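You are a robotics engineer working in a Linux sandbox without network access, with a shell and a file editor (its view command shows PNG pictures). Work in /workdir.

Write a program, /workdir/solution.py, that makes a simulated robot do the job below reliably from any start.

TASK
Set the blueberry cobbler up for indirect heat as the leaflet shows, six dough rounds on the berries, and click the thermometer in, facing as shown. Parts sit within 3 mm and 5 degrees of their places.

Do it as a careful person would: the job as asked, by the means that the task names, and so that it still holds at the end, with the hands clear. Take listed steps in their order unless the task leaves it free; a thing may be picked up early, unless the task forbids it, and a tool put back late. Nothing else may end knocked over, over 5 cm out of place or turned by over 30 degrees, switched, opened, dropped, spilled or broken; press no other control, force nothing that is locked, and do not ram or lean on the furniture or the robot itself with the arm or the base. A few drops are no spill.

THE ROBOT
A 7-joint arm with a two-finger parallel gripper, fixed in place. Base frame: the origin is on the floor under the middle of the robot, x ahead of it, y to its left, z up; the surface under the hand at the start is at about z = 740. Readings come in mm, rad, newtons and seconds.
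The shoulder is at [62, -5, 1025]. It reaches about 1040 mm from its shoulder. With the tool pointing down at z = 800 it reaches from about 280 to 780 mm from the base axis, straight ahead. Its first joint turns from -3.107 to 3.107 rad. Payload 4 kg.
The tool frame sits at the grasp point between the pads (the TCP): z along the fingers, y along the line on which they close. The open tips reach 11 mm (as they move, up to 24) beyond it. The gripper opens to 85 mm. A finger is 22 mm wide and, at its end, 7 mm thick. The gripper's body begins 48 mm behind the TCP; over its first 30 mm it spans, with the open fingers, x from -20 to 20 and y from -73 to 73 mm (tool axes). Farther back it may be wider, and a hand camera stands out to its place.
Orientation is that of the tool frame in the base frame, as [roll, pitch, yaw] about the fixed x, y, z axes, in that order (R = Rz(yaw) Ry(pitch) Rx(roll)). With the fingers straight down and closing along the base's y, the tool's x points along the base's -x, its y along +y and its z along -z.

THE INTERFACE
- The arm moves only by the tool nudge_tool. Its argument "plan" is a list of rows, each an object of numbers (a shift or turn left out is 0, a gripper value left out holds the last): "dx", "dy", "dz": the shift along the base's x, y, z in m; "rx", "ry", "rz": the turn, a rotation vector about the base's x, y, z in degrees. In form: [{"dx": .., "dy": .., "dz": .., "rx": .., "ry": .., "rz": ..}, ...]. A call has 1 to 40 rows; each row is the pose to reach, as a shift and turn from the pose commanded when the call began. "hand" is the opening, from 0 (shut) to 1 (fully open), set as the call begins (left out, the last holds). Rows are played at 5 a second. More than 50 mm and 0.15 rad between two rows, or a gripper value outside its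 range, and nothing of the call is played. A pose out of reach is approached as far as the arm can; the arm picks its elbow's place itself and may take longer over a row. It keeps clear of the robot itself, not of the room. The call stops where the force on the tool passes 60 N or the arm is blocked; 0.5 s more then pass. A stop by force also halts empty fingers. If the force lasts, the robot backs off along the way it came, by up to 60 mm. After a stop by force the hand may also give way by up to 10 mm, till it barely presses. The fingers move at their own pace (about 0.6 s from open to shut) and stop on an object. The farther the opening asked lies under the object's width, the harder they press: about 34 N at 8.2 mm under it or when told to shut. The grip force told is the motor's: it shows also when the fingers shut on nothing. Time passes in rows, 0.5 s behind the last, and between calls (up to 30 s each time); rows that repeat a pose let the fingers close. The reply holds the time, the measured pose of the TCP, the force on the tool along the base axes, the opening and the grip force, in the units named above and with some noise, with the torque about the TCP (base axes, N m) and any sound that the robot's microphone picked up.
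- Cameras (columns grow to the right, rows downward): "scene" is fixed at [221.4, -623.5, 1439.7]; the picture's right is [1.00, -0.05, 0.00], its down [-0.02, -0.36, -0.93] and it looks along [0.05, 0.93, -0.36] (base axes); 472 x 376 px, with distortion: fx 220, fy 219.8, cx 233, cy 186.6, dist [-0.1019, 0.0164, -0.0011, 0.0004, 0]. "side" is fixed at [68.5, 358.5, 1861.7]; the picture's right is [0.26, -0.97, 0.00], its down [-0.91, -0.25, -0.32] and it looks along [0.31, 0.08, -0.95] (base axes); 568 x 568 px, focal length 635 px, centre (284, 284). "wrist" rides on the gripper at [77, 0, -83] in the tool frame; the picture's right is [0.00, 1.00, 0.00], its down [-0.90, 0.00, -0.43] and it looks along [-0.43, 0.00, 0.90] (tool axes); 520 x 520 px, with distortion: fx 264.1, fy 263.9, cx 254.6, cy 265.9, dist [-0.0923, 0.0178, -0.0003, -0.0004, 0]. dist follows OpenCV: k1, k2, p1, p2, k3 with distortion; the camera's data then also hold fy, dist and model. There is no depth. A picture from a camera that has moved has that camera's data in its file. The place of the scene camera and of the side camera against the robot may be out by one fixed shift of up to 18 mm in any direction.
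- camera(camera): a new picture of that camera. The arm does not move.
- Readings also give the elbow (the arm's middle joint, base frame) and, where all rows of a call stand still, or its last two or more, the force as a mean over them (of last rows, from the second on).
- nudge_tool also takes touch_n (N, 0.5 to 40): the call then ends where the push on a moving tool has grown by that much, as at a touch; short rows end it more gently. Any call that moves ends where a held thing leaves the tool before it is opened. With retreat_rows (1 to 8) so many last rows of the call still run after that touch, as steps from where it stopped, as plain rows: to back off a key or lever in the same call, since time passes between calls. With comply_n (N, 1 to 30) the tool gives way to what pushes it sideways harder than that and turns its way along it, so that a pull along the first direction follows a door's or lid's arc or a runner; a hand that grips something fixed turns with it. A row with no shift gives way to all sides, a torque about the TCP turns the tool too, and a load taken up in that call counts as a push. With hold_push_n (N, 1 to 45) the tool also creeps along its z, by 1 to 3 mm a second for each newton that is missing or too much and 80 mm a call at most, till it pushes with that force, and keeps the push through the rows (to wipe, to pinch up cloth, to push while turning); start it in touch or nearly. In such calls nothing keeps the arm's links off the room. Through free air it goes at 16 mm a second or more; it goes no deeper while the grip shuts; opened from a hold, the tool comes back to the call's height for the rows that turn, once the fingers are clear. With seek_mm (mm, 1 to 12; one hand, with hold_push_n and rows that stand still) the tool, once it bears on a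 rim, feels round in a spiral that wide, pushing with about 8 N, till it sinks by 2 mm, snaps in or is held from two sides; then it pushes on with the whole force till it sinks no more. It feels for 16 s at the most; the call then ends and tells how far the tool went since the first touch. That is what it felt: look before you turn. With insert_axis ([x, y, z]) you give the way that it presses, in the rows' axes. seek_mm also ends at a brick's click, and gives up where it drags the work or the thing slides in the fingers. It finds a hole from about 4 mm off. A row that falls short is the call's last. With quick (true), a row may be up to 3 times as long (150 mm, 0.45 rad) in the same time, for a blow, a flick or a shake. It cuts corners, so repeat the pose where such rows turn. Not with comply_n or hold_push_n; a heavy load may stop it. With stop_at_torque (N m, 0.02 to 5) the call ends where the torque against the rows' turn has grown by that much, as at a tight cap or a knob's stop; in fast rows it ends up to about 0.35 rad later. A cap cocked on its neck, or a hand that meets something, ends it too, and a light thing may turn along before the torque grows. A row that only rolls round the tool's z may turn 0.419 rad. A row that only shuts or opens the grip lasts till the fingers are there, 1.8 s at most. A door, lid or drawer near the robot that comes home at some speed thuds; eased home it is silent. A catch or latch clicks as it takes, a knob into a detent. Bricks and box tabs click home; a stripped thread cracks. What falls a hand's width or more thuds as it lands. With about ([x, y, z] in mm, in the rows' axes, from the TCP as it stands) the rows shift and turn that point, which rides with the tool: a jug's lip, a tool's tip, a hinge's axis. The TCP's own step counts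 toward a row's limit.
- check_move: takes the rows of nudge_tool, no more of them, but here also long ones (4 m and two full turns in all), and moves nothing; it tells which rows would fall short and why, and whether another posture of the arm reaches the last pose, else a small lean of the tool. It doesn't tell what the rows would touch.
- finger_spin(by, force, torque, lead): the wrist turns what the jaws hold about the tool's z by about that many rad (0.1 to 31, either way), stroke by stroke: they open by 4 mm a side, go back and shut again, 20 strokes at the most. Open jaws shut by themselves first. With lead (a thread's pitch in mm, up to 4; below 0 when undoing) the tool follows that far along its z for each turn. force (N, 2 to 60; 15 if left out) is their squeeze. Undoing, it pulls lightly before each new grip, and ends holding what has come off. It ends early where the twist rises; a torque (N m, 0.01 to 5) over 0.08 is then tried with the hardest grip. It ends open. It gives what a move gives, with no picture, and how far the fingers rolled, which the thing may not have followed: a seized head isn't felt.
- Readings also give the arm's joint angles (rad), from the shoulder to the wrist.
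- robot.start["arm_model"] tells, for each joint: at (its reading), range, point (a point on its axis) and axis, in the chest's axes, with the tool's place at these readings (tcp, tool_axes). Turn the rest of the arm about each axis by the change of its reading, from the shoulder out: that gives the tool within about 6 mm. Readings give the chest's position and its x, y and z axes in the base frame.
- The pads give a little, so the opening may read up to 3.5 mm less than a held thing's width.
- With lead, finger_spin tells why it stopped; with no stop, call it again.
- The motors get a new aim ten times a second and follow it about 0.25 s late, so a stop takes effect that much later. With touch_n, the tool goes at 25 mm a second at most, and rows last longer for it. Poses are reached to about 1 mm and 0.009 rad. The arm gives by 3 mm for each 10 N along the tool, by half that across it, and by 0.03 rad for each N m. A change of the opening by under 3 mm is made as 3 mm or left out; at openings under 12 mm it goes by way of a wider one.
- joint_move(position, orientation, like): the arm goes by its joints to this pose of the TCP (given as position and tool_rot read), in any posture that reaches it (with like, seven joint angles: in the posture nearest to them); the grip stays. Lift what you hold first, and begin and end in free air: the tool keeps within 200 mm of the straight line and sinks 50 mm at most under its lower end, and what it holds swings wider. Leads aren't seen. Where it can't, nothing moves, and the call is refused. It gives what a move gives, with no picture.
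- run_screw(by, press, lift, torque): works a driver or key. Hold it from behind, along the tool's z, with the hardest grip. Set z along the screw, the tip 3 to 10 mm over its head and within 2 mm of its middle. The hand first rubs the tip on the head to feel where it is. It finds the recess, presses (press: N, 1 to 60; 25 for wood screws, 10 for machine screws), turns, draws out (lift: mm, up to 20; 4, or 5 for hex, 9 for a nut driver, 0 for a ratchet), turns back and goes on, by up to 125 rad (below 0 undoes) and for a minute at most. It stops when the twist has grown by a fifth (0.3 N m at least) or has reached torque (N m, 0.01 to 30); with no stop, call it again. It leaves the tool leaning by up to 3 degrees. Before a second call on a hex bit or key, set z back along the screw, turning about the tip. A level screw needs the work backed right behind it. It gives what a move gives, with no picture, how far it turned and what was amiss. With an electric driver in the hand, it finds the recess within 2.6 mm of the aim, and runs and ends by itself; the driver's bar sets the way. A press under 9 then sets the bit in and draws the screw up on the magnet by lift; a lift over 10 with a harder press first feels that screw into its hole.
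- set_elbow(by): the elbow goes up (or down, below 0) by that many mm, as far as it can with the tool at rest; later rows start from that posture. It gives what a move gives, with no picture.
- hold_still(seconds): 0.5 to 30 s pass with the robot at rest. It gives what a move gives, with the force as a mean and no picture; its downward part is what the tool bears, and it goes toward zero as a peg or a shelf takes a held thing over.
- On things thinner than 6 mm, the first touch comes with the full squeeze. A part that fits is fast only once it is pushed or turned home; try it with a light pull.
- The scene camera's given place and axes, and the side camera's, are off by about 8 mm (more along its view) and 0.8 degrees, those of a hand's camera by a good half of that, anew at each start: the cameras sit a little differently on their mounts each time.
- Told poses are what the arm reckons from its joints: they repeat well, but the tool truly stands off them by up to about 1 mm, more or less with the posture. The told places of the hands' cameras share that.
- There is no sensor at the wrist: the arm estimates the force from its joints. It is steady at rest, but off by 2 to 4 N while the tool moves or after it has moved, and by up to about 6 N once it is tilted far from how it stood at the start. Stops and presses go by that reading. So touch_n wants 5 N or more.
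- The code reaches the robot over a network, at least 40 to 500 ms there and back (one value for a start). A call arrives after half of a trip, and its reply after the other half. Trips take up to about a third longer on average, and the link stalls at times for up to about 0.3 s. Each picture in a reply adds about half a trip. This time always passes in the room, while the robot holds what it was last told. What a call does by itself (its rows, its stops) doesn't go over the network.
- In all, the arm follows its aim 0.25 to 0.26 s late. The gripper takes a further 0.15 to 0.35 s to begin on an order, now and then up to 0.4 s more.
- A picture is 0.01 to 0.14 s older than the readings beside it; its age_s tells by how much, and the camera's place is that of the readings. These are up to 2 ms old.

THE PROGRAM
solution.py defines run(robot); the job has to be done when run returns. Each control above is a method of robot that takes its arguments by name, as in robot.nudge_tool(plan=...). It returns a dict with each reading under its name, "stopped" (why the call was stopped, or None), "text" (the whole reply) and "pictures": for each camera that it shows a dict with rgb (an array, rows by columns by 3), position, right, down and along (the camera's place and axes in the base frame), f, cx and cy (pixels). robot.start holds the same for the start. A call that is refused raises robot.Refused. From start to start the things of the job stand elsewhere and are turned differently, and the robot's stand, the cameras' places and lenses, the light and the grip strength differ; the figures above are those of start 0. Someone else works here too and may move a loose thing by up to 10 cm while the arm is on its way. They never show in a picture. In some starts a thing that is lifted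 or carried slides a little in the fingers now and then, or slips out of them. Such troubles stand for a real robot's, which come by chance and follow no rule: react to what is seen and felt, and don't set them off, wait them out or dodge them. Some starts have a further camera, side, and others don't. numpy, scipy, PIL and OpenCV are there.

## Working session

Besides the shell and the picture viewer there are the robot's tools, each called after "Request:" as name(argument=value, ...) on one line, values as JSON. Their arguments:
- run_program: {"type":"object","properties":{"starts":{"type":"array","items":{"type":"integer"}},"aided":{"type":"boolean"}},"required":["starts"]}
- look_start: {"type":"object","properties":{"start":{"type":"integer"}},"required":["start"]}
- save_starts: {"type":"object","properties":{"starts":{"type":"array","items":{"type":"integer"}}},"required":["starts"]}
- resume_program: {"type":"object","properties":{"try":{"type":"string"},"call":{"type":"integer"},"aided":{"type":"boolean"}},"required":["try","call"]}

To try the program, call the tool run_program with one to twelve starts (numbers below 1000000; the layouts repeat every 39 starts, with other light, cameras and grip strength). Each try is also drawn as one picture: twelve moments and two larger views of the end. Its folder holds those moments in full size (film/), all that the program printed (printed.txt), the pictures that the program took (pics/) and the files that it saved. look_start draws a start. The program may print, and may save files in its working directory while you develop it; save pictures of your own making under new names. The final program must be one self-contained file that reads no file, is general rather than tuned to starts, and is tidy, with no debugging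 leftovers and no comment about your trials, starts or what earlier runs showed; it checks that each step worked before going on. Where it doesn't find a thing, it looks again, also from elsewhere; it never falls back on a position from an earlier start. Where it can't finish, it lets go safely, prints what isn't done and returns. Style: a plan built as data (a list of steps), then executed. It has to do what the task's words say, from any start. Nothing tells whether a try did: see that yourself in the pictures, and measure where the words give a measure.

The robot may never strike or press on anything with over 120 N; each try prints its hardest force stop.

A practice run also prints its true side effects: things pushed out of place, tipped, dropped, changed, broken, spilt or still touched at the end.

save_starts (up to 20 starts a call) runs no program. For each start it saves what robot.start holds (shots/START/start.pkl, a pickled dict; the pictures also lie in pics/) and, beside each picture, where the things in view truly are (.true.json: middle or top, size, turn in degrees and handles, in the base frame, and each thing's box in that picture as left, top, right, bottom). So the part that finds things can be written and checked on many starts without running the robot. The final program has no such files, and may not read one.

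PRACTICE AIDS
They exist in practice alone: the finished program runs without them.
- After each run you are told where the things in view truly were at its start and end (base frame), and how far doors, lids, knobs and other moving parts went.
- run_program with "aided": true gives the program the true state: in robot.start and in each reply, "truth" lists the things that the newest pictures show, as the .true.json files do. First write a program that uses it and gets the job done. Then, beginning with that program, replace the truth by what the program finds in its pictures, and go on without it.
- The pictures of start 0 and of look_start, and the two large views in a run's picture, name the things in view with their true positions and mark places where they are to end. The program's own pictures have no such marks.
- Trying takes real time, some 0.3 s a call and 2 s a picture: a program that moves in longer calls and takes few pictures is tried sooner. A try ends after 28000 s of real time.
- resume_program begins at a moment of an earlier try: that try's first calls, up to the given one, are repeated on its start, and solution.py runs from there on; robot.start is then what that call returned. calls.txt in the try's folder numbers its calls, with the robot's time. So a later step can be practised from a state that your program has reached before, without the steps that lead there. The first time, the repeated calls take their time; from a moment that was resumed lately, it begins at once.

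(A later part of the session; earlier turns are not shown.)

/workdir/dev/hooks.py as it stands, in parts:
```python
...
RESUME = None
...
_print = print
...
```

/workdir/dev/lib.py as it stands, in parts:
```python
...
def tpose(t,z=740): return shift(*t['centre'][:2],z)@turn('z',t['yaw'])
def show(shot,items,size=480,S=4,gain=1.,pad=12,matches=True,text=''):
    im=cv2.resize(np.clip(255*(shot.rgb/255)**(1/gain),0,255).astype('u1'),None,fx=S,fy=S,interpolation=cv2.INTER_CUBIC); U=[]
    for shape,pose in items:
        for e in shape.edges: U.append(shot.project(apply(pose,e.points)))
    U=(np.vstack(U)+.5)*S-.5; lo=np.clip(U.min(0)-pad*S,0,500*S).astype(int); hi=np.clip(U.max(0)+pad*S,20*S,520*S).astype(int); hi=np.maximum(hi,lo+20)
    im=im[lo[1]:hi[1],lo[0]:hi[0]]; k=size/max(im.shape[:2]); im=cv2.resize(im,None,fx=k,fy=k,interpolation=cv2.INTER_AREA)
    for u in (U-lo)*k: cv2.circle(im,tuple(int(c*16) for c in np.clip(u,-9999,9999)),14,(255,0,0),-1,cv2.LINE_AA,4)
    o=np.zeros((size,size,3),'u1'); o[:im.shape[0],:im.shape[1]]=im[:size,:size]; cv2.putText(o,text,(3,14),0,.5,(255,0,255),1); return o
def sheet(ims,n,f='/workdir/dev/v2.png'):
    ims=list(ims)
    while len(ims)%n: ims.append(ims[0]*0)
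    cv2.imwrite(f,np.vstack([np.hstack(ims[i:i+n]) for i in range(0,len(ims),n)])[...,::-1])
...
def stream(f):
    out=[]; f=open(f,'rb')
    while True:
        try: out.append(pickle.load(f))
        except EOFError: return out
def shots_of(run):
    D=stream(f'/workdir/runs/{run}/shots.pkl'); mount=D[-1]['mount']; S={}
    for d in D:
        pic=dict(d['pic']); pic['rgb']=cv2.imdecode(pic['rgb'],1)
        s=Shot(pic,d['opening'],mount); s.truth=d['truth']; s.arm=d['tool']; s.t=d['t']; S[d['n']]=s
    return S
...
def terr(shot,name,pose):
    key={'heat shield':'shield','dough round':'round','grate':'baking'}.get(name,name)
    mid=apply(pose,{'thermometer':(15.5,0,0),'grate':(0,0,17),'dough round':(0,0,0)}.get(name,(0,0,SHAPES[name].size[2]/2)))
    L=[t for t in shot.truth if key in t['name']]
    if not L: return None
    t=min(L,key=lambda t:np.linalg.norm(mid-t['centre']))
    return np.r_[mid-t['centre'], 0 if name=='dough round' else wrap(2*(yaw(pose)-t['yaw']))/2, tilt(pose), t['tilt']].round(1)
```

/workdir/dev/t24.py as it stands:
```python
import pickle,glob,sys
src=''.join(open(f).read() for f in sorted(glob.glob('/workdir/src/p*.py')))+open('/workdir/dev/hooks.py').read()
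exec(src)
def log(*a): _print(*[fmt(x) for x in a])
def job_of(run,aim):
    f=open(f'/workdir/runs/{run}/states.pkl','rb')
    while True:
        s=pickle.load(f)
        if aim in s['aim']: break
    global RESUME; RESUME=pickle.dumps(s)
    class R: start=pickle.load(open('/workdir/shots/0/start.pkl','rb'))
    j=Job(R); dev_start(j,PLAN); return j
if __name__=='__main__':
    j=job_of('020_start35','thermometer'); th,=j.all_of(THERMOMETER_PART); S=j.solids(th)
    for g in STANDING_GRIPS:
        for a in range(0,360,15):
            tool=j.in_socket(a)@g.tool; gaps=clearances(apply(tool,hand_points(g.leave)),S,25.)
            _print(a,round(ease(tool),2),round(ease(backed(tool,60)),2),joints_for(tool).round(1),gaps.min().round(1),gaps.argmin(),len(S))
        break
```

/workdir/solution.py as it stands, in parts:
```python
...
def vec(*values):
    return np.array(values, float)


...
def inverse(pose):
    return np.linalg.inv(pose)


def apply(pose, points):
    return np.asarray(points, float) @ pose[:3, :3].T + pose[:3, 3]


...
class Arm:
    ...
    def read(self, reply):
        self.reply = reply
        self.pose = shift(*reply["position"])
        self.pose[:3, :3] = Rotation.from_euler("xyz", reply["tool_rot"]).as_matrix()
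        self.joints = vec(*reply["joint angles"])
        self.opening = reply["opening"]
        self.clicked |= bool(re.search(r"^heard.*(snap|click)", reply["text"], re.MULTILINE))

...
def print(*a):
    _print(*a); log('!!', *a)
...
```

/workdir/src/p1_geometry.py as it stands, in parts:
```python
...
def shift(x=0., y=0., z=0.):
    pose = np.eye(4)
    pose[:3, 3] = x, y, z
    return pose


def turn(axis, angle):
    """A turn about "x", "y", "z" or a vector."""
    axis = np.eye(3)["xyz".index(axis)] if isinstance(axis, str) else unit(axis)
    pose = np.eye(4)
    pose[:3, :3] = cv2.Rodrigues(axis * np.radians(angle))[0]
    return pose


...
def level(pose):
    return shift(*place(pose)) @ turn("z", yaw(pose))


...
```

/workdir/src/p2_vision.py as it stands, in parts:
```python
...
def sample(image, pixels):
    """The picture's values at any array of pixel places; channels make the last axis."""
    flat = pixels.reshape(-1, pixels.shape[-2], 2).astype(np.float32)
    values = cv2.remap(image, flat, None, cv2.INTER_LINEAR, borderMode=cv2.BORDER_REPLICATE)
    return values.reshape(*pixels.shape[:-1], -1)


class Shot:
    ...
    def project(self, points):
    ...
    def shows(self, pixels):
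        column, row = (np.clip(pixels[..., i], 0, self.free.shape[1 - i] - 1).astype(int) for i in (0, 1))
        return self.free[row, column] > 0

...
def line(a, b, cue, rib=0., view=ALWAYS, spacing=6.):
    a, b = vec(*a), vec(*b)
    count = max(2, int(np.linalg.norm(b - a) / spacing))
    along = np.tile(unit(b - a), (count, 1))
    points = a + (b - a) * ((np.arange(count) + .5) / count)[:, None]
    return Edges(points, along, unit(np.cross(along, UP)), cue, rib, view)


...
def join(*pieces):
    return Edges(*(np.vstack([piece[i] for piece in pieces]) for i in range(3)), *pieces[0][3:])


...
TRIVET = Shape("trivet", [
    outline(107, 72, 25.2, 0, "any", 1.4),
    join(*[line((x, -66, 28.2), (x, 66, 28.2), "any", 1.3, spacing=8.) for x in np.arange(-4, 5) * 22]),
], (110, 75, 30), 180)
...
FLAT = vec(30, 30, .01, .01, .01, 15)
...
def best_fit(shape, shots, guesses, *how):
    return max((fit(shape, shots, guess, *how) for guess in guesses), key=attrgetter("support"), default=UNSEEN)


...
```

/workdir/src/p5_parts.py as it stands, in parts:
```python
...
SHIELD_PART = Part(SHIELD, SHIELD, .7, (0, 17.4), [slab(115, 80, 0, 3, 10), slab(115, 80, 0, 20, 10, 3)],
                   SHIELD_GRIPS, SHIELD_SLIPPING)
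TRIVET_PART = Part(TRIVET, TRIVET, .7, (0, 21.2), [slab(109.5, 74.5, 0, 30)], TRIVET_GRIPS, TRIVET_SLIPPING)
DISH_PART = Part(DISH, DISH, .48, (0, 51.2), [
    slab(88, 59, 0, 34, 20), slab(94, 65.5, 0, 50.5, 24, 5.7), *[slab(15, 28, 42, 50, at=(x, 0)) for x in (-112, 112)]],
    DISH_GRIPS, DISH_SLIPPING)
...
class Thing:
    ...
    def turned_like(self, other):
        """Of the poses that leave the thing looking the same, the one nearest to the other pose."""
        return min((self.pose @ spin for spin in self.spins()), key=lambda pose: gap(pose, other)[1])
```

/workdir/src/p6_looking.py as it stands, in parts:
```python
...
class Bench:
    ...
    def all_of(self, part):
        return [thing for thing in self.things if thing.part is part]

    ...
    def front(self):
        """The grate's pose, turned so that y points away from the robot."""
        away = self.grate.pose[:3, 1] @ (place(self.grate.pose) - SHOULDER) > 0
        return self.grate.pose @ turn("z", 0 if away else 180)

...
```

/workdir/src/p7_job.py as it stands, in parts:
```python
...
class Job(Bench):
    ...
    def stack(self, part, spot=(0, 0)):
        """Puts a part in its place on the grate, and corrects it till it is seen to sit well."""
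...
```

```bash
cd /workdir && cat dev/t69.py; cat dev/lib.py; cat dev/hooks.py; ls tries 2>/dev/null | tail -20; ls
```

```text
"""trivet and shield under the dish from oblique shots"""
import sys; A=sys.argv[1:]
exec(open('/workdir/dev/lib.py').read()); exec(open('/workdir/dev/t24.py').read().split("if __name__")[0])
R=np.random.default_rng(0); ims=[]
for d in sorted(glob.glob('/workdir/runs/'+A[0]+'*')):
    run=d.split('/')[-1]
    try: j=job_of(run,'front middle')
    except Exception: continue
    S=shots_of(run); t0=pickle.loads(RESUME)['t']; F=j.front(); dish,=j.all_of(DISH_PART); tv,=j.all_of(TRIVET_PART); sh,=j.all_of(SHIELD_PART)
    covers=[(dish.pose,(94,65,50)),(dish.pose,(90,60,25)),(dish.pose,(86,56,0)),(dish.pose,(127,28,46))]
    out=[]
    for n,s in S.items():
        if s.t<t0: continue
        e=apply(inverse(level(tv.turned_like(F))),s.eye); ang=np.degrees(np.arctan2(np.hypot(*e[:2]),e[2]))
        pts=apply(tv.turned_like(F),[(x,-70,26) for x in range(-100,101,10)])
        if not(25<ang<55 and e[1]<-110 and abs(e[0])<130 and e[2]>150) or s.shows(s.project(pts)).mean()<.9: continue
        g=tv.pose@shift(*R.uniform(-4,4,2)); f=fit(TRIVET,[s],g,FLAT,6.,covers)
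        g2=sh.pose@shift(*R.uniform(-3,3,2)); f2=fit(SHIELD,[s],g2,FLAT,6.,covers)
        a,b=terr(s,'trivet',f.pose),terr(s,'heat shield',f2.pose)
        if a is None or b is None: continue
        loc=lambda v:(v[:3]@F[:3,:3])[:2].round(1)
        out.append('%s #%d ang %.0f e %s trivet %.2f d%.1f %s %.1f | shield %.2f %s'%(run,n,ang,e.round(),f.support,f.doubt,loc(a),a[3],f2.support,loc(b)))
        if len(out)==1: ims.append(show(s,[(TRIVET,f.pose)],420,text=run+' %d'%n))
    _print('\n'.join(out[:3]))
sheet(ims[:6],3)
import pickle,glob,sys,time,os
exec(''.join(open(f).read() for f in sorted(glob.glob('/workdir/src/p[12]*.py'))))
np.set_printoptions(precision=2,suppress=True,linewidth=200)
def oldmount(x): return twist(np.r_[x[:3],np.degrees(x[3:]/100)])
def dataset(f,mount=None):
    d=pickle.load(open(f,'rb')); S={k:Shot(v['pic'],85.2,mount) for k,v in d.items()}; T={}
    for v in d.values():
        for t in v['truth']: T[(t['name'],tuple(t['centre']))]=t
    return S,list(T.values())
FILES=sorted(glob.glob('/workdir/runs/01[45]_*/data.pkl'))
def tr(T,n): return [t for t in T if n in t['name']]
def tpose(t,z=740): return shift(*t['centre'][:2],z)@turn('z',t['yaw'])
def show(shot,items,size=480,S=4,gain=1.,pad=12,matches=True,text=''):
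    im=cv2.resize(np.clip(255*(shot.rgb/255)**(1/gain),0,255).astype('u1'),None,fx=S,fy=S,interpolation=cv2.INTER_CUBIC); U=[]
    for shape,pose in items:
        for e in shape.edges: U.append(shot.project(apply(pose,e.points)))
    U=(np.vstack(U)+.5)*S-.5; lo=np.clip(U.min(0)-pad*S,0,500*S).astype(int); hi=np.clip(U.max(0)+pad*S,20*S,520*S).astype(int); hi=np.maximum(hi,lo+20)
    im=im[lo[1]:hi[1],lo[0]:hi[0]]; k=size/max(im.shape[:2]); im=cv2.resize(im,None,fx=k,fy=k,interpolation=cv2.INTER_AREA)
    for u in (U-lo)*k: cv2.circle(im,tuple(int(c*16) for c in np.clip(u,-9999,9999)),14,(255,0,0),-1,cv2.LINE_AA,4)
    o=np.zeros((size,size,3),'u1'); o[:im.shape[0],:im.shape[1]]=im[:size,:size]; cv2.putText(o,text,(3,14),0,.5,(255,0,255),1); return o
def sheet(ims,n,f='/workdir/dev/v2.png'):
    ims=list(ims)
    while len(ims)%n: ims.append(ims[0]*0)
    cv2.imwrite(f,np.vstack([np.hstack(ims[i:i+n]) for i in range(0,len(ims),n)])[...,::-1])
_M={}
def calibrated(f):
    p='/workdir/dev/mounts.pkl'; M=pickle.load(open(p,'rb')) if os.path.exists(p) else {}
    if f not in M:
        S,T=dataset(f); M[f]=find_mount([s for k,s in S.items() if k[0] in 'gz' or k in ('s0','s1','s2','start')]); pickle.dump(M,open(p,'wb'))
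    return dataset(f,M[f])
def stream(f):
    out=[]; f=open(f,'rb')
    while True:
        try: out.append(pickle.load(f))
        except EOFError: return out
def shots_of(run):
    D=stream(f'/workdir/runs/{run}/shots.pkl'); mount=D[-1]['mount']; S={}
    for d in D:
        pic=dict(d['pic']); pic['rgb']=cv2.imdecode(pic['rgb'],1)
        s=Shot(pic,d['opening'],mount); s.truth=d['truth']; s.arm=d['tool']; s.t=d['t']; S[d['n']]=s
    return S
SHAPES={s.name:s for s in (GRATE,SHIELD,TRIVET,DISH,ROUND,THERMOMETER)}
def terr(shot,name,pose):
    key={'heat shield':'shield','dough round':'round','grate':'baking'}.get(name,name)
    mid=apply(pose,{'thermometer':(15.5,0,0),'grate':(0,0,17),'dough round':(0,0,0)}.get(name,(0,0,SHAPES[name].size[2]/2)))
    L=[t for t in shot.truth if key in t['name']]
    if not L: return None
    t=min(L,key=lambda t:np.linalg.norm(mid-t['centre']))
    return np.r_[mid-t['centre'], 0 if name=='dough round' else wrap(2*(yaw(pose)-t['yaw']))/2, tilt(pose), t['tilt']].round(1)


# ---- dev hooks
import pickle, time, os
np.set_printoptions(precision=1, suppress=True, linewidth=250)
DEV = dict(n=0, truth=[], arm=None, log=None)
RESUME = None
def fmt(v):
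    if isinstance(v, (float, np.floating)): return '%.2f' % v
    if isinstance(v, (tuple, list)): return '(' + ' '.join(fmt(x) for x in v) + ')'
    return str(v)
def log(*a):
    if DEV['log'] is None: DEV['log'] = open('log.txt', 'a')
    DEV['log'].write(' '.join(fmt(x) for x in a) + '\n'); DEV['log'].flush()
_print = print
def print(*a):
    _print(*a); log('!!', *a)
def dev_shot(arm, reply, shot):
    DEV['n'] += 1; DEV['truth'] = reply.get('truth') or []
    pic = dict(reply['pictures']['wrist']); pic['rgb'] = cv2.imencode('.png', pic['rgb'])[1]
    with open('shots.pkl', 'ab') as f: pickle.dump(dict(n=DEV['n'], pic=pic, opening=arm.opening, mount=arm.mount, truth=DEV['truth'], tool=arm.pose, t=arm.reply['time_s']), f)
def dev_nudge(arm, poses, options):
    if arm.reply['elbow'][2] < 1080 and gap(poses[0], poses[-1])[0] > 30: log('    elbow', arm.reply['elbow'], arm.joints)
    r = arm.reply; heard = [l for l in r['text'].splitlines() if l.startswith('heard')]
    if r['stopped'] or heard or 'out of reach' in r['text']:
        log('    nudge', r['time_s'], str(r['stopped'])[:50], heard, 'reach!' * ('out of reach' in r['text']), gap(arm.pose, poses[-1]), r['wrist_force'], r['opening'], r['gripper_force'])
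def true_of(thing, pose):
    key = {'heat shield': 'shield', 'dough round': 'round', 'grate': 'baking', 'block': 'stand'}.get(thing.name, thing.name)
    mid = apply(pose, {'thermometer': (15.5, 0, 0), 'leaflet': (0, 96, 132), 'grate': (0, 0, 17), 'dough round': (0, 0, 0)}.get(thing.name, (0, 0, thing.part.shape.size[2] / 2)))
    L = [t for t in DEV['truth'] if key in t['name']]
    if not L: return ''
    t = min(L, key=lambda t: np.linalg.norm(mid - t['centre']))
    return 'err %s yaw %.1f truetilt %s' % (mid - t['centre'], 0 if thing.name == 'dough round' else wrap(2 * (yaw(pose) - t['yaw'] - 90 * (thing.name == 'thermometer'))) / 2, t['tilt'])
def dev_truth(tag, thing):
    log('  #%d' % DEV['n'], tag, thing.name, place(thing.pose), 'tilt %.1f' % tilt(thing.pose), true_of(thing, thing.pose))
def dev_seek(thing, sightings):
    log('    seek', thing.name, sorted([s.support for s in sightings])[::-1][:6])
def dev_hold(job, before, seen):
    h = job.hold
    log('  #%d' % DEV['n'], 'hold', seen, job.arm.opening, job.arm.reply['gripper_force'], true_of(h.thing, h.thing.pose))
    with open('holds.pkl', 'ab') as f: pickle.dump(dict(n=DEV['n'], kind='hold', name=h.thing.name, expected=job.arm.pose @ before, seen=h.thing.pose), f)
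def dev_extra(job, kind):
    job.arm.shoot(); h = job.hold
    log('  #%d' % DEV['n'], kind, true_of(h.thing, job.arm.pose @ h.offset))
    with open('holds.pkl', 'ab') as f: pickle.dump(dict(n=DEV['n'], kind=kind, name=h.thing.name, expected=job.arm.pose @ h.offset, grate=job.grate.pose), f)
def dev_inspect(job, thing, sighting):
    DEV.setdefault('seen', {}); key = (thing.name, thing.spot); m = job.miss(thing)
    if abs(DEV['seen'].get(key, -9) - m) < .5 and sighting.support > thing.part.sure: return
    DEV['seen'][key] = m
    log('  #%d' % DEV['n'], 'sits', thing.name, thing.spot, sighting.support, 'miss', job.miss(thing), (place(thing.pose) - place(job.places_of(thing)[0]))[:2], true_of(thing, sighting.pose))
PARTS = {p.shape.name: p for p in (GRATE_PART, SHIELD_PART, TRIVET_PART, DISH_PART, ROUND_PART, THERMOMETER_PART, BOARD_PART, BLOCK_PART, LEAFLET_PART)}
def dev_step(job, step):
    log('==', step and step.aim, 't', job.arm.reply['time_s'])
    state = dict(aim=step and step.aim, t=job.arm.reply['time_s'], mount=job.arm.mount, table=job.table, area=job.area, walls=[tuple(w) for w in job.walls], things=[(t.name, t.pose, t.spot) for t in job.things])
    with open('states.pkl', 'ab') as f: pickle.dump(state, f)
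def dev_start(job, plan):
    if RESUME is None: return plan
    s = pickle.loads(RESUME); job.arm.mount = s['mount']; job.table = s['table']; job.area = s['area'].reshape(-1, 2); job.walls = [Solid(*w) for w in s['walls']]
    for n, pose, spot in s['things']:
        t = Thing(PARTS[n], pose); t.spot = spot; t.home = pose; job.things.append(t)
    job.grate = job.things[0]
    return plan[[p.aim for p in plan].index(s['aim']):]
DROPS = {}
def dev_drop(job, way):
    """DROPS: name -> how many of its carries are cut short by opening the fingers."""
    h = job.hold; arm = job.arm
    rng = DEV.setdefault('rng', np.random.default_rng(int(abs(job.grate.pose[0, 3]) * 1000) + DROPS.get('seed', 0)))
    done = DEV.setdefault('dropped', set())
    if id(h.thing) in done or rng.random() > DROPS.get(h.thing.name, 0): return
    done.add(id(h.thing)); k = int(rng.integers(2, 25))
    if not (arm.follow(way[:1]) and arm.follow(way[1:k + 1])): return job.see_hold()
    arm.nudge([blend(way[k - 1], way[k], 1 + min(1, 7 / (1e-6 + gap(way[k - 1], way[k])[1])))], hand=min(arm.opening + 14, 85) / FULL_OPENING)
    arm.nudge([arm.pose] * 3, hand=min(arm.opening + 6, 85) / FULL_OPENING)
    log('  DROP', h.thing.name, k, place(arm.pose @ h.offset) - (0, 0, job.table))
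    job.give_up_hold()
build.py
dev
pics
runs
shots
solution.py
src
start0
```

View /workdir/dev/v2.png

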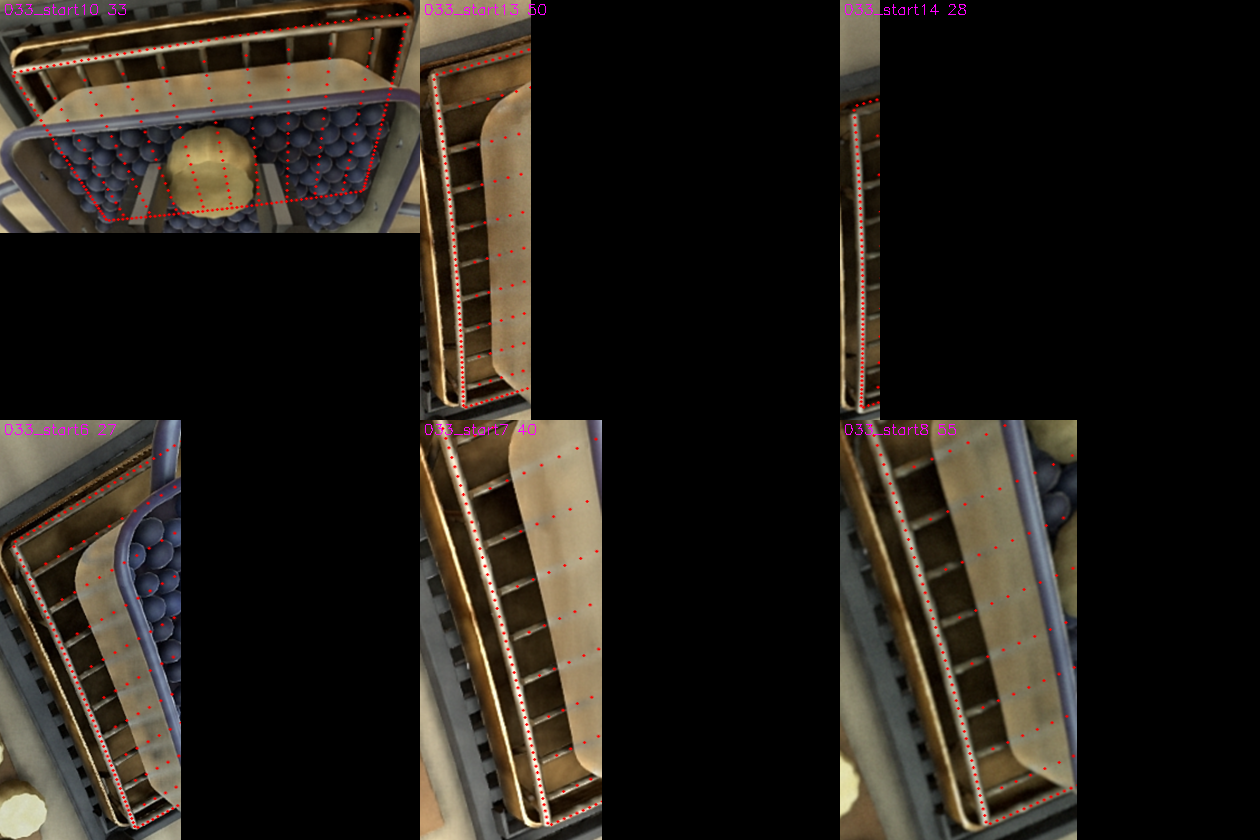

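```bash
cd /workdir && ls runs | tail -12; ls runs/043*57* ; grep -n "" runs/043*57*/log.txt | sed -n 1,75p | cut -c1-220; cat dev/t24.py | head -30
```

```text
040_start27
040_start32
041_start25
042_start25
043_start27
043_start32
043_start37
043_start38
043_start57
043_start58
043_start62
043_start64
calls.txt
film
film.png
holds.pkl
log.txt
pics
printed.txt
shots.pkl
solution.py
states.pkl
1:== finding the grate and the parts t 0.00
2:far view 45 1.00
3:grate [539.7 479.8 739.9] 91.88 0.93 (0.29 0.83) 9
4:    seek leaflet (0.95 0.89 0.81)
5:  #9 found leaflet [705.7 501.8 742.5] tilt 0.2 
6:    seek heat shield (0.88 0.67 0.60)
7:  #9 found heat shield [528.2 780.4 739.9] tilt 0.0 err [ 0.2 -0.6 -0.1] yaw 0.5 truetilt 0
8:    seek dish (0.78 0.43 0.29)
9:  #9 found dish [349.4 173.5 739.9] tilt 0.0 err [ 1.4 -0.5 -0.1] yaw 0.4 truetilt 0
10:    seek trivet (0.91 0.74 0.71)
11:  #9 found trivet [561.1 185.6 739.9] tilt 0.0 err [ 0.1 -0.4 -0.1] yaw -0.1 truetilt 0
12:    seek thermometer (0.97 0.97 0.97 0.93 0.93 0.91)
13:  #9 found thermometer [364.6 668.5 747.6] tilt 1.0 err [ 0.3 -0.5 -0.1] yaw 1.2 truetilt 91
14:    seek dough round (0.82 0.75 0.73)
15:  #9 found dough round [390.8 417.8 757.9] tilt 0.0 err [-0.2 -0.2 -0.1] yaw 0.0 truetilt 0
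16:    seek dough round (0.75 0.73 0.61)
17:  #9 found dough round [391.7 582.9 757.9] tilt 0.0 err [-0.3 -0.1 -0.1] yaw 0.0 truetilt 0
18:    seek dough round (0.81 0.73 0.61)
19:  #9 found dough round [274.8 459.8 758.6] tilt 24.7 err [ 0.8 -0.2  1.6] yaw 0.0 truetilt 23
20:    seek dough round (0.85 0.73 0.61)
21:  #9 found dough round [270.8 594.4 755.8] tilt 18.8 err [-0.2 -0.6 -0.2] yaw 0.0 truetilt 19
22:    seek dough round (0.73 0.61 0.33)
23:  #9 found dough round [345.5 838.8 746.7] tilt 21.0 err [-1.5  1.8 -3.3] yaw 0.0 truetilt 0
24:    seek dough round (0.61 0.33 0.31)
25:    seek dough round (0.61 0.33 0.31)
26:  #9 found dough round [274.9 364.1 749.9] tilt 0.0 err [ 0.9  0.1 -0.1] yaw 0.0 truetilt 0
27:    seek block (1.00 0.91 0.75)
28:  #9 found block [324.5 735.  739.9] tilt 0.0 
29:    seek board (0.77 0.57 0.44)
30:  #9 found board [343.2 505.5 737.3] tilt 1.0 err [ 0.3  0.5 -2.7] yaw 0.2 truetilt 0
31:== freeing the parts to be lifted t 46.40
32:== the heat shield on the grate t 46.40
33:    seek heat shield (0.91 0.91 0.91 0.72 0.60 0.54)
34:  #10 top heat shield [528.4 780.1 739.9] tilt 0.0 err [ 0.4 -0.9 -0.1] yaw 0.4 truetilt 0
35:  way 14.00
36:  grip heat shield lean 35 (0.53 0.62)
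37:  near 0.98 (0.65 0.67)
38:  #11 near heat shield [528.4 780.1 739.9] tilt 0.0 err [ 0.4 -0.9 -0.1] yaw 0.4 truetilt 0
39:  shut 2.80 34.70 (-0.90 -1.70 0.30) [-0.1  0.4  0.1]
40:  #12 hold (0.93 False [ 0.7  0.2 -0.1] [-0.5 -2.   0.3]) 3.20 35.00 err [ 0.4 -2.3  4.9] yaw -1.0 truetilt 2
41:  way 20.00
42:  #13 hold (0.92 False [1.2 0.3 0.5] [ 1.  -2.2  0.3]) 3.20 34.80 err [-0.7 -0.3  1.8] yaw -0.8 truetilt 2
43:  lowered [ 0.2 -0.8  5.1] [0.1 0.1 0.1] 2.40 3.20 34.40
44:  grate 0.99 (0.14 0.02)
45:  #14 sits heat shield (0 0) 0.98 miss 1.00 [ 0.7 -0.7] err [-0.2 -0.9  0.3] yaw 0.1 truetilt 0
46:== the trivet in the shield t 112.50
47:    seek trivet (0.99 0.99 0.77 0.69 0.67 0.51)
48:  #15 top trivet [561.1 185.5 739.9] tilt 0.0 err [ 0.1 -0.5 -0.1] yaw -0.1 truetilt 0
49:  way 19.75
50:  grip trivet lean 0 (0.00 0.23)
51:  near 0.90 (1.21 0.44)
52:  #16 near trivet [561.1 185.5 739.9] tilt 0.0 err [ 0.1 -0.5 -0.1] yaw -0.1 truetilt 0
53:  shut 48.00 38.50 (-0.60 -0.50 -0.40) [-0.2 -0.1 -0.2]
54:  #17 hold (0.82 False [ 0.3  0.1 -0.4] [-0.7 -0.5 -0.4]) 48.00 38.60 err [0.5 0.2 0.9] yaw 0.3 truetilt 0
55:  way 19.08
56:  #18 hold (0.77 False [ 0.   0.1 -0.5] [-0.7 -0.5 -0.3]) 48.00 38.90 err [-0.6 -0.7 -0.1] yaw 0.0 truetilt 0
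57:  lowered [ 0.3  0.4 -0. ] [ 0.7  0.  -0.3] 3.20 48.00 38.60
58:  grate 0.98 (0.27 0.06)
59:  #19 sits trivet (0 0) 0.86 miss 2.00 [ 1.6 -1.3] err [-0.2 -0.2  0.1] yaw 0.5 truetilt 0
60:== the dish on the trivet t 158.70
61:    seek dish (0.97 0.97 0.47 0.47 0.32 0.32)
62:  #20 top dish [348.6 173.3 739.9] tilt 0.0 err [ 0.6 -0.7 -0.1] yaw 0.3 truetilt 0
63:  way 20.00
64:  grip dish lean 13 (0.00 0.23)
65:  near 0.85 (0.48 0.45)
66:  #21 near dish [348.6 173.3 739.9] tilt 0.0 err [ 0.6 -0.7 -0.1] yaw 0.3 truetilt 0
67:  shut 3.60 34.80 (2.00 -0.60 2.90) [0.4 0.4 0.7]
68:  #22 hold (0.73 False [ 0.6 -0.4  1.5] [-1.  -0.3 -0.5]) 3.60 35.20 err [-0.3 -1.9 -2.5] yaw 0.6 truetilt 1
69:  way 18.27
70:  #23 hold (0.77 False [-0.4 -0.8  1.6] [ 7.6  1.7 -0.4]) 4.40 36.70 err [-2.4  0.5  1.7] yaw 0.9 truetilt 6
71:    nudge 204.40 stopped in row 7: the force on the tool changed by ()  (9.20 0.57) (-0.30 -2.40 -3.00) 4.00 35.20
72:  lowered [ 5.6 -2.8 18. ] [ 1.5 -0.7  6. ] -3.00 4.00 35.20
73:  grate 0.92 (0.10 0.08)
74:  #24 sits dish (0 0) 0.81 miss 4.79 [ 4.4 -2. ] err [ 0.6 -0.   0.1] yaw 0.0 truetilt 0
75:    seek dish (0.90 0.89 0.48 0.46)
import pickle,glob,sys
src=''.join(open(f).read() for f in sorted(glob.glob('/workdir/src/p*.py')))+open('/workdir/dev/hooks.py').read()
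exec(src)
def log(*a): _print(*[fmt(x) for x in a])
def job_of(run,aim):
    f=open(f'/workdir/runs/{run}/states.pkl','rb')
    while True:
        s=pickle.load(f)
        if aim in s['aim']: break
    global RESUME; RESUME=pickle.dumps(s)
    class R: start=pickle.load(open('/workdir/shots/0/start.pkl','rb'))
    j=Job(R); dev_start(j,PLAN); return j
if __name__=='__main__':
    j=job_of('020_start35','thermometer'); th,=j.all_of(THERMOMETER_PART); S=j.solids(th)
    for g in STANDING_GRIPS:
        for a in range(0,360,15):
            tool=j.in_socket(a)@g.tool; gaps=clearances(apply(tool,hand_points(g.leave)),S,25.)
            _print(a,round(ease(tool),2),round(ease(backed(tool,60)),2),joints_for(tool).round(1),gaps.min().round(1),gaps.argmin(),len(S))
        break
```

```bash
cd /workdir && cat > dev/t70.py <<'EOF'
"""true errors of shield/trivet/dish at step boundaries"""
import sys; A=sys.argv[1:]
exec(open('/workdir/dev/lib.py').read())
rows=[]
for d in sorted(glob.glob('/workdir/runs/'+A[0]+'*')):
    try: St=stream(d+'/states.pkl'); D=stream(d+'/shots.pkl')
    except Exception: continue
    if 'DROPS = {}' not in open(d+'/solution.py').read() or not St or St[0]['aim'][:7]!='finding': continue
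    def at(t):
        T={}
        for s in D:
            if s['t']<=t+.01:
                for x in s['truth']: T[x['name']]=x
        return T
    def err(T,key):
        g=[v for k,v in T.items() if 'baking' in k]; x=[v for k,v in T.items() if key in k]
        if not g or not x: return vec(np.nan,np.nan)
        G=tpose(g[0]); e=apply(inverse(G),x[0]['centre'])[:2]; return e-(14*np.sign(e[0]),0)
    ts={s['aim']:s['t'] for s in St}
    try: a=ts['the dish on the trivet']; b=ts['the front middle dough round']; 
    except KeyError: continue
    T1,T2,T3=at(a),at(b),at(1e9)
    r=[err(T1,'shield'),err(T3,'shield'),err(T1,'trivet'),err(T2,'trivet'),err(T3,'trivet'),err(T3,'dish')]
    rows.append([np.hypot(*v) for v in r]+[np.hypot(*(r[4]-r[1])),np.hypot(*(r[5]-r[4])),np.hypot(*(r[4]-r[2]))])
    print(d.split('/')[-1],*[v.round(1) for v in r],np.round(rows[-1][-3:],1))
print(np.nanpercentile(rows,[50,90,100],axis=0))
EOF
python3 dev/t70.py '0[34]'
```

```text
039_start15 [0.  1.5] [0.  1.5] [-1.   0.5] [-2.   1.6] [-2.   1.6] [-0.  -0.5] [2.  2.8 1.4]
039_start19 [-1.   0.2] [-1.   0.2] [-1.  -0.8] [-1.1  1.2] [-1.1  1.2] [-0.   0.3] [1.  1.4 2. ]
039_start23 [-1.   0.5] [-1.   0.5] [-1.   0.5] [-1.   0.5] [-1.   0.5] [-1.  -0.5] [0. 1. 0.]
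039_start32 [-0.  -0.5] [0.  0.5] [-0.  -0.5] [-0.  -0.5] [-0.  -0.5] [1.  1.5] [1.  2.2 0. ]
040_start23 [-1.  -0.5] [-1.  -0.5] [0.  0.5] [0.  0.5] [0.  0.5] [-0.  -0.5] [1.4 1.  0. ]
040_start25 [-1.  0.] [-1.  0.] [0. 1.] [-1.  0.] [-1.  0.] [ 0. -2.] [0.  2.2 1.4]
040_start27 [1. 0.] [1. 0.] [0. 1.] [-1.  2.] [-1.  2.] [-2.  1.] [2.8 1.4 1.4]
040_start32 [-1.   1.5] [-1.   1.5] [-1.   1.5] [-1.   1.5] [-1.   1.5] [0.  1.5] [0. 1. 0.]
043_start27 [0. 1.] [0. 1.] [0. 2.] [0. 2.] [0. 2.] [-1.  1.] [1.  1.4 0. ]
043_start32 [0.  0.5] [0.  0.5] [ 1.  -0.5] [ 1.  -0.5] [ 1.  -0.5] [1.  1.5] [1.4 2.  0. ]
043_start37 [0.  1.2] [0.  1.2] [0.  1.2] [0.  2.2] [0.  2.2] [-1.   0.3] [1.  2.2 1. ]
043_start38 [1. 0.] [1. 0.] [0. 0.] [0. 0.] [0. 0.] [ 0. -1.] [1. 1. 0.]
043_start57 [0.  0.5] [0.  0.5] [1.  1.5] [-6.   1.7] [-6.   1.7] [0.  0.5] [6.1 6.1 7. ]
043_start58 [-0.1  1.3] [-0.1  1.3] [-0.1  2.3] [-0.1  2.3] [-0.1  2.3] [0.9 1.3] [1.  1.4 0. ]
043_start62 [0.  1.5] [0.  1.5] [0.  1.5] [0.1 2.5] [0.1 2.5] [0.  0.5] [1. 2. 1.]
043_start64 [-1.  1.] [-1.  1.] [-1.  1.] [-1.  1.] [-1.  1.] [1. 0.] [0.  2.2 0. ]
[[1.09 1.09 1.18 1.71 1.71 1.08 1.   1.71 0.  ]
 [1.49 1.49 1.9  2.49 2.49 1.89 2.41 2.53 1.71]
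 [1.8  1.8  2.27 6.19 6.19 2.24 6.08 6.08 7.  ]]
```

```bash
cd /workdir && cat > dev/t69.py <<'EOF'
"""trivet and shield under the dish from oblique shots"""
import sys; A=sys.argv[1:]
exec(open('/workdir/dev/lib.py').read()); exec(open('/workdir/dev/t24.py').read().split("if __name__")[0])
R=np.random.default_rng(0); ims=[]; E=[]
SIDE = TRIVET._replace(edges=[line((-104, -72, 25.2), (104, -72, 25.2), "any", 1.4, spacing=4.),
  join(*[line((x, -66, 28.2), (x, -54, 28.2), "any", 1.3, spacing=2.) for x in np.arange(-4, 5) * 22],
       *[line((x, -68, 25.2), (x, -36, 25.2), "any", 1.3, spacing=2.) for x in (-107, 107)])])
for d in sorted(glob.glob('/workdir/runs/'+A[0]+'*')):
    run=d.split('/')[-1]
    try: j=job_of(run,'front middle')
    except Exception: continue
    S=shots_of(run); t0=pickle.loads(RESUME)['t']; F=j.front(); dish,=j.all_of(DISH_PART); tv,=j.all_of(TRIVET_PART); sh,=j.all_of(SHIELD_PART)
    out=[]
    for n,s in S.items():
        if s.t<t0: continue
        P=level(tv.turned_like(F)); e=apply(inverse(P),s.eye); ang=np.degrees(np.arctan2(np.hypot(*e[:2]),e[2]))
        pts=apply(P,[(x,-70,26) for x in range(-100,101,10)])
        if not(25<ang<55 and e[1]<-110 and abs(e[0])<130 and e[2]>150) or s.shows(s.project(pts)).mean()<.9: continue
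        g=P@shift(*R.uniform(-4,4,2)); 
        f=best_fit(SIDE,[s],[g@shift(x,y) for x in range(-12,13,4) for y in (-4,0,4)],FLAT,3.)
        a=terr(s,'trivet',f.pose)
        if a is None: continue
        loc=lambda v:(v[:3]@F[:3,:3])[:2].round(1)
        E.append(loc(a))
        out.append('%s #%d ang %.0f e %s trivet %.2f d%.1f %s %.1f'%(run,n,ang,e.round(),f.support,f.doubt,loc(a),a[3]))
        if len(out)==1: ims.append(show(s,[(SIDE,f.pose)],420,text=run+' %d'%n))
    if out: _print('\n'.join(out[:2]))
_print(np.mean(E,0),np.std(E,0),abs(np.array(E)).max(0))
sheet(ims[:6],3)
EOF
python3 dev/t69.py '0[34][38]'
```

```text
033_start10 #33 ang 39 e [ -14. -128.  162.] trivet 0.69 d0.2 [-2.2 -0.6] 0.2
033_start10 #51 ang 47 e [ -85. -195.  197.] trivet 0.86 d0.2 [ 0.8 -0.2] 0.3
033_start13 #50 ang 46 e [ -64. -198.  199.] trivet 0.88 d0.2 [ 2.8 -0.6] 0.4
033_start13 #55 ang 33 e [ -39. -121.  199.] trivet 0.90 d0.1 [ 0.  -0.5] 0.4
033_start14 #28 ang 53 e [-112. -227.  192.] trivet 0.96 d0.4 [ 2.1 -1.1] -0.2
033_start14 #34 ang 43 e [-118. -137.  194.] trivet 0.84 d0.2 [ 2.6 -1.5] -0.2
033_start6 #27 ang 44 e [-101. -159.  198.] trivet 0.88 d0.2 [ 1.1 -0.8] -0.0
033_start6 #53 ang 43 e [ -45. -184.  201.] trivet 0.85 d0.2 [ 3.6 -0.4] -0.0
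033_start7 #40 ang 45 e [ -34. -195.  197.] trivet 0.95 d0.2 [-0.3 -0.6] -0.2
033_start7 #50 ang 35 e [  14. -225.  319.] trivet 0.97 d0.2 [ 1.3 -1. ] -0.2
033_start8 #55 ang 42 e [ -16. -181.  202.] trivet 0.94 d0.2 [ 3.3 -0.9] 0.6
033_start8 #75 ang 45 e [ -59. -197.  203.] trivet 0.93 d0.2 [ 3.  -0.9] 0.6
038_start26 #30 ang 51 e [-119. -195.  185.] trivet 0.86 d0.2 [ 1.6 -0.7] 0.1
038_start27 #35 ang 51 e [-123. -200.  192.] trivet 0.89 d0.2 [0.1 0.6] 0.1
038_start27 #39 ang 36 e [-122. -199.  318.] trivet 0.93 d0.3 [-0.4  0.8] 0.1
038_start28 #36 ang 52 e [-120. -209.  191.] trivet 0.97 d0.2 [ 0.3 -1.5] 0.5
038_start28 #47 ang 33 e [ -60. -111.  192.] trivet 0.79 d0.2 [ 3.1 -1.5] 0.5
038_start29 #36 ang 34 e [ -67. -116.  200.] trivet 0.92 d0.2 [ 1.  -1.1] 0.1
038_start30 #30 ang 45 e [ -72. -189.  206.] trivet 0.87 d0.2 [3.1 3.8] 0.1
038_start30 #36 ang 46 e [ -56. -205.  205.] trivet 0.83 d0.2 [0.2 0.5] -0.1
038_start31 #39 ang 48 e [-105. -181.  190.] trivet 0.87 d0.2 [-0.1 -0.3] 0.4
038_start33 #46 ang 50 e [ -64. -220.  194.] trivet 0.99 d0.2 [ 1.5 -0.4] 0.4
038_start33 #54 ang 41 e [ -48. -136.  168.] trivet 0.82 d0.1 [-0.2 -0.5] 0.4
043_start27 #38 ang 51 e [-125. -200.  193.] trivet 0.91 d0.2 [ 0.7 -0.3] 0.5
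043_start27 #67 ang 42 e [ -34. -179.  201.] trivet 0.84 d0.2 [ 0.9 -2.3] 0.3
043_start32 #33 ang 47 e [-113. -175.  192.] trivet 0.87 d0.2 [ 1.6 -0.1] 0.4
043_start37 #46 ang 45 e [ -88. -170.  192.] trivet 0.90 d0.2 [ 1.7 -2.3] -0.5
043_start38 #40 ang 43 e [ -21. -185.  203.] trivet 0.90 d0.2 [ 3.7 -0.3] 0.1
043_start38 #47 ang 42 e [ -55. -134.  161.] trivet 0.76 d0.2 [ 1.8 -0.5] 0.2
043_start57 #35 ang 50 e [ -89. -216.  196.] trivet 0.96 d0.2 [0.9 0.3] -0.2
043_start58 #33 ang 38 e [   7. -122.  154.] trivet 0.76 d0.2 [ 3.1 -0.3] -0.2
043_start58 #45 ang 33 e [ -18. -118.  187.] trivet 0.83 d0.2 [ 0.8 -7.4] -0.5
043_start62 #64 ang 43 e [ -73. -138.  166.] trivet 0.76 d0.2 [-1.8 -0. ] -0.2
043_start62 #73 ang 36 e [ -63. -135.  203.] trivet 0.90 d0.2 [ 1.3 -0.2] -0.2
[ 1.  -0.4] [1.3 1.3] [3.7 7.4]
```

```bash
cd /workdir && cat > dev/t71.py <<'EOF'
import sys; A=sys.argv[1:]
exec(open('/workdir/dev/lib.py').read())
ims=[]
for a in A:
    run,n=a.split(':'); s=shots_of(run)[int(n)]
    t=[t for t in s.truth if 'trivet' in t['name']][0]; P=tpose(t,761.2)
    if apply(inverse(P),s.eye)[1]>0: P=P@turn('z',180)
    # rectified strip at the wires' height
    xs=np.arange(-125,125,.2); ys=np.arange(-35,-90,-.2)
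    g=apply(P,np.stack([*np.meshgrid(xs,ys),np.full((len(ys),len(xs)),28.2)],-1))
    im=np.clip(255*(sample(s.rgb,s.project(g))/255)**.7,0,255).astype('u1')
    for x in np.arange(-4,5)*22: cv2.line(im,(int((x+125)*5),0),(int((x+125)*5),60),(255,0,0),1); cv2.line(im,(int((x+125)*5),200),(int((x+125)*5),270),(255,0,0),1)
    cv2.putText(im,a+' '+str(apply(inverse(P),s.eye).round()),(3,14),0,.5,(255,0,255),1); ims.append(im)
sheet(ims,1)
EOF
python3 dev/t71.py 033_start6:53 033_start8:55 043_start38:40 043_start58:45
```

```text
(no output)
```

View /workdir/dev/v2.png

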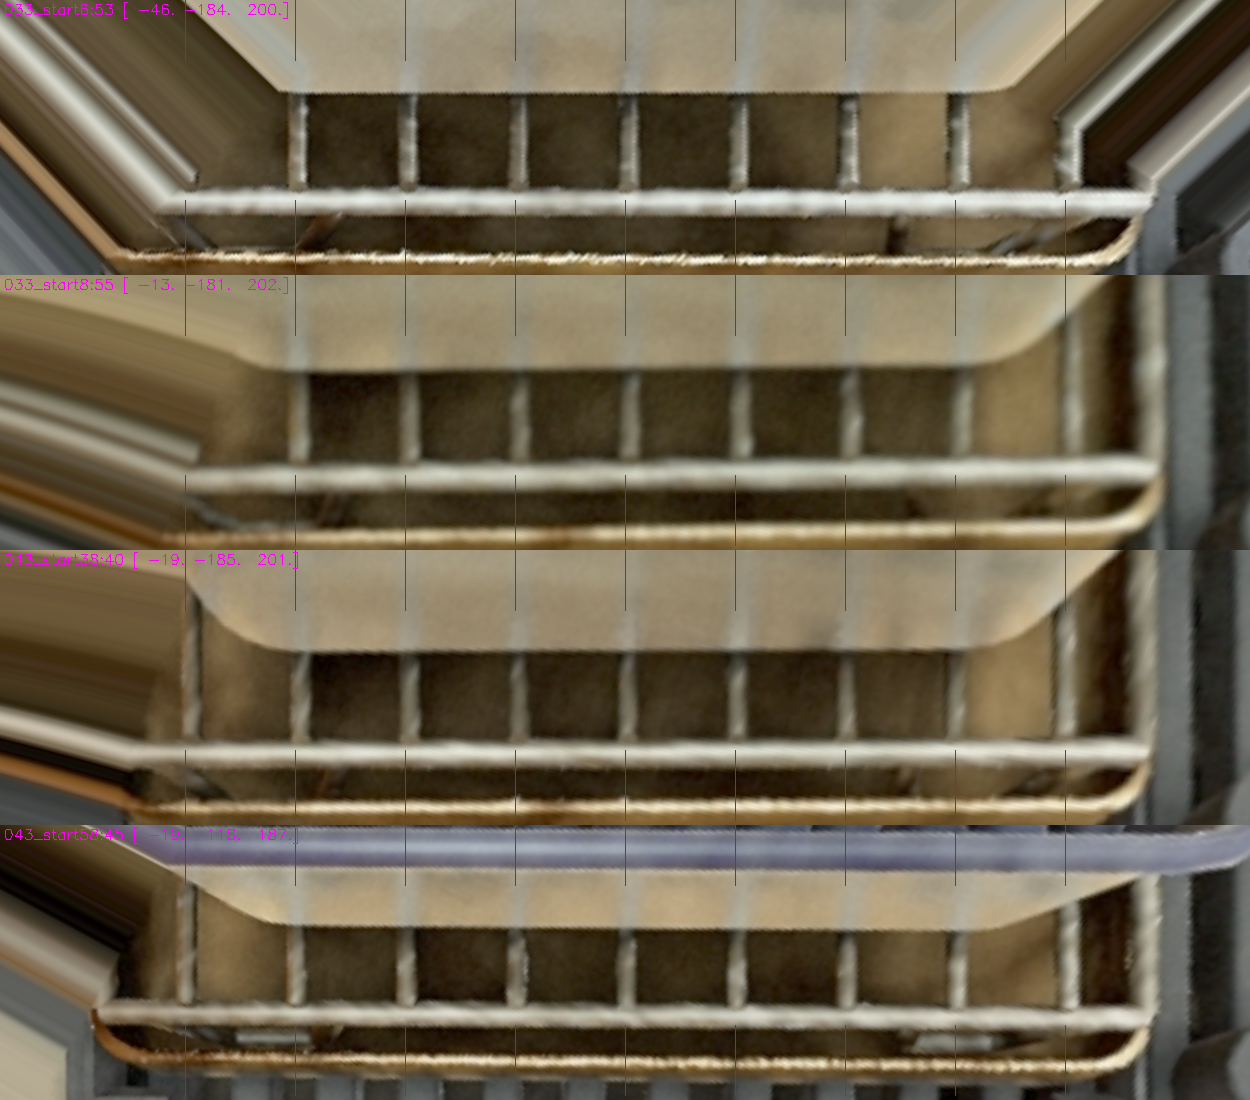

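```bash
cd /workdir && python3 - <<'EOF'
s=open('dev/t69.py').read()
a=s.index('SIDE = '); b=s.index('for d in')
s=s[:a]+'''SIDE = TRIVET._replace(edges=[line((-104, -72.3, 25.2), (104, -72.3, 25.2), "steel", 1.6, spacing=4.),
  join(*[line((x, -67, 28.2), (x, -55, 28.2), "steel", 1.6, spacing=2.) for x in np.arange(-4, 5) * 22],
       *[line((x, -68, 25.2), (x, -44, 25.2), "steel", 1.6, spacing=2.) for x in (-107, 107)])])
'''+s[b:]
open('dev/t69.py','w').write(s)
EOF
python3 dev/t69.py '0[34][0-9]' | cut -c1-100 | awk 'NR%2==0' | tail -60
```

```text
031_start11 #56 ang 52 e [  -2. -225.  176.] trivet 0.84 d0.2 [ 0.8 -0.6] -0.1
031_start13 #42 ang 32 e [ -40. -120.  199.] trivet 0.86 d0.2 [ 0.2 -0.1] -0.4
031_start5 #55 ang 49 e [ -43. -223.  200.] trivet 0.94 d0.2 [0.4 0. ] 0.3
031_start9 #44 ang 35 e [  11. -224.  319.] trivet 0.99 d0.2 [-0.8 -0.5] 0.1
033_start10 #33 ang 39 e [ -14. -128.  162.] trivet 0.71 d0.2 [ 0.7 -0.3] 0.2
033_start13 #50 ang 46 e [ -64. -198.  199.] trivet 0.98 d0.2 [-0.2 -0.3] 0.3
033_start14 #28 ang 53 e [-112. -227.  192.] trivet 0.94 d0.4 [ 1.9 -0.8] -0.2
033_start6 #27 ang 44 e [-101. -159.  198.] trivet 0.84 d0.2 [ 1.  -0.6] -0.1
033_start7 #40 ang 45 e [ -34. -195.  197.] trivet 0.93 d0.2 [ 1.  -0.4] -0.1
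033_start8 #55 ang 42 e [ -16. -181.  202.] trivet 0.99 d0.2 [ 0.3 -0.7] 0.6
036_start16 #51 ang 45 e [ -54. -195.  201.] trivet 0.97 d0.2 [ 1.1 -0.3] 0.4
036_start17 #46 ang 49 e [ -77. -210.  197.] trivet 0.97 d0.2 [ 0.2 -0.5] -0.2
036_start18 #40 ang 50 e [ -81. -206.  185.] trivet 0.91 d0.2 [ 1.1 -0.3] 0.1
036_start21 #33 ang 38 e [ -15. -126.  160.] trivet 0.70 d0.2 [-0.3  0.3] 0.3
036_start22 #68 ang 46 e [ -87. -189.  198.] trivet 0.95 d0.2 [ 0.7 -0. ] -0.4
036_start24 #51 ang 29 e [ -11. -112.  201.] trivet 0.93 d0.1 [ 0.4 -0.6] -0.2
038_start26 #30 ang 51 e [-119. -195.  185.] trivet 0.86 d0.2 [ 1.3 -0.4] 0.1
038_start27 #39 ang 36 e [-122. -199.  318.] trivet 0.95 d0.3 [-0.3  1.1] 0.1
038_start28 #47 ang 33 e [ -60. -111.  192.] trivet 0.91 d0.1 [ 0.2 -1.3] 0.6
038_start30 #30 ang 45 e [ -72. -189.  206.] trivet 0.73 d0.2 [2.  0.5] -0.0
038_start31 #39 ang 48 e [-105. -181.  190.] trivet 0.83 d0.2 [-0.4 -0.2] 0.4
038_start33 #54 ang 41 e [ -48. -136.  168.] trivet 0.84 d0.2 [ 0.9 -0.4] 0.4
039_start15 #92 ang 45 e [ -28. -191.  194.] trivet 0.91 d0.2 [-0.4 -1.3] -0.2
039_start19 #74 ang 30 e [ -17. -115.  199.] trivet 0.94 d0.2 [-0.7 -1.8] 0.3
039_start32 #43 ang 44 e [-115. -205.  241.] trivet 0.92 d0.2 [1.  0.3] -0.2
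040_start23 #84 ang 44 e [ -48. -216.  233.] trivet 0.98 d0.2 [-0.2 -2. ] 0.4
040_start27 #68 ang 32 e [ -66. -129.  233.] trivet 0.92 d0.2 [ 0.4 -0.2] 0.4
040_start32 #45 ang 31 e [ -65. -122.  232.] trivet 0.94 d0.2 [1.4 0.3] 0.2
042_start25 #3 ang 37 e [   3. -241.  321.] trivet 0.99 d0.2 [ 1.5 -1. ] -0.4
043_start27 #38 ang 51 e [-125. -200.  193.] trivet 0.94 d0.2 [ 0.7 -0.1] 0.5
043_start32 #33 ang 47 e [-113. -175.  192.] trivet 0.91 d0.2 [1.5 0.1] 0.4
043_start38 #40 ang 43 e [ -21. -185.  203.] trivet 0.90 d0.2 [ 0.6 -0.1] 0.1
043_start57 #35 ang 50 e [ -89. -216.  196.] trivet 0.90 d0.2 [0.5 0.5] -0.2
043_start58 #45 ang 33 e [ -18. -118.  187.] trivet 0.83 d0.2 [ 0.4 -0.2] -0.2
043_start62 #73 ang 36 e [ -63. -135.  203.] trivet 0.95 d0.2 [1.2 0.2] -0.2
```

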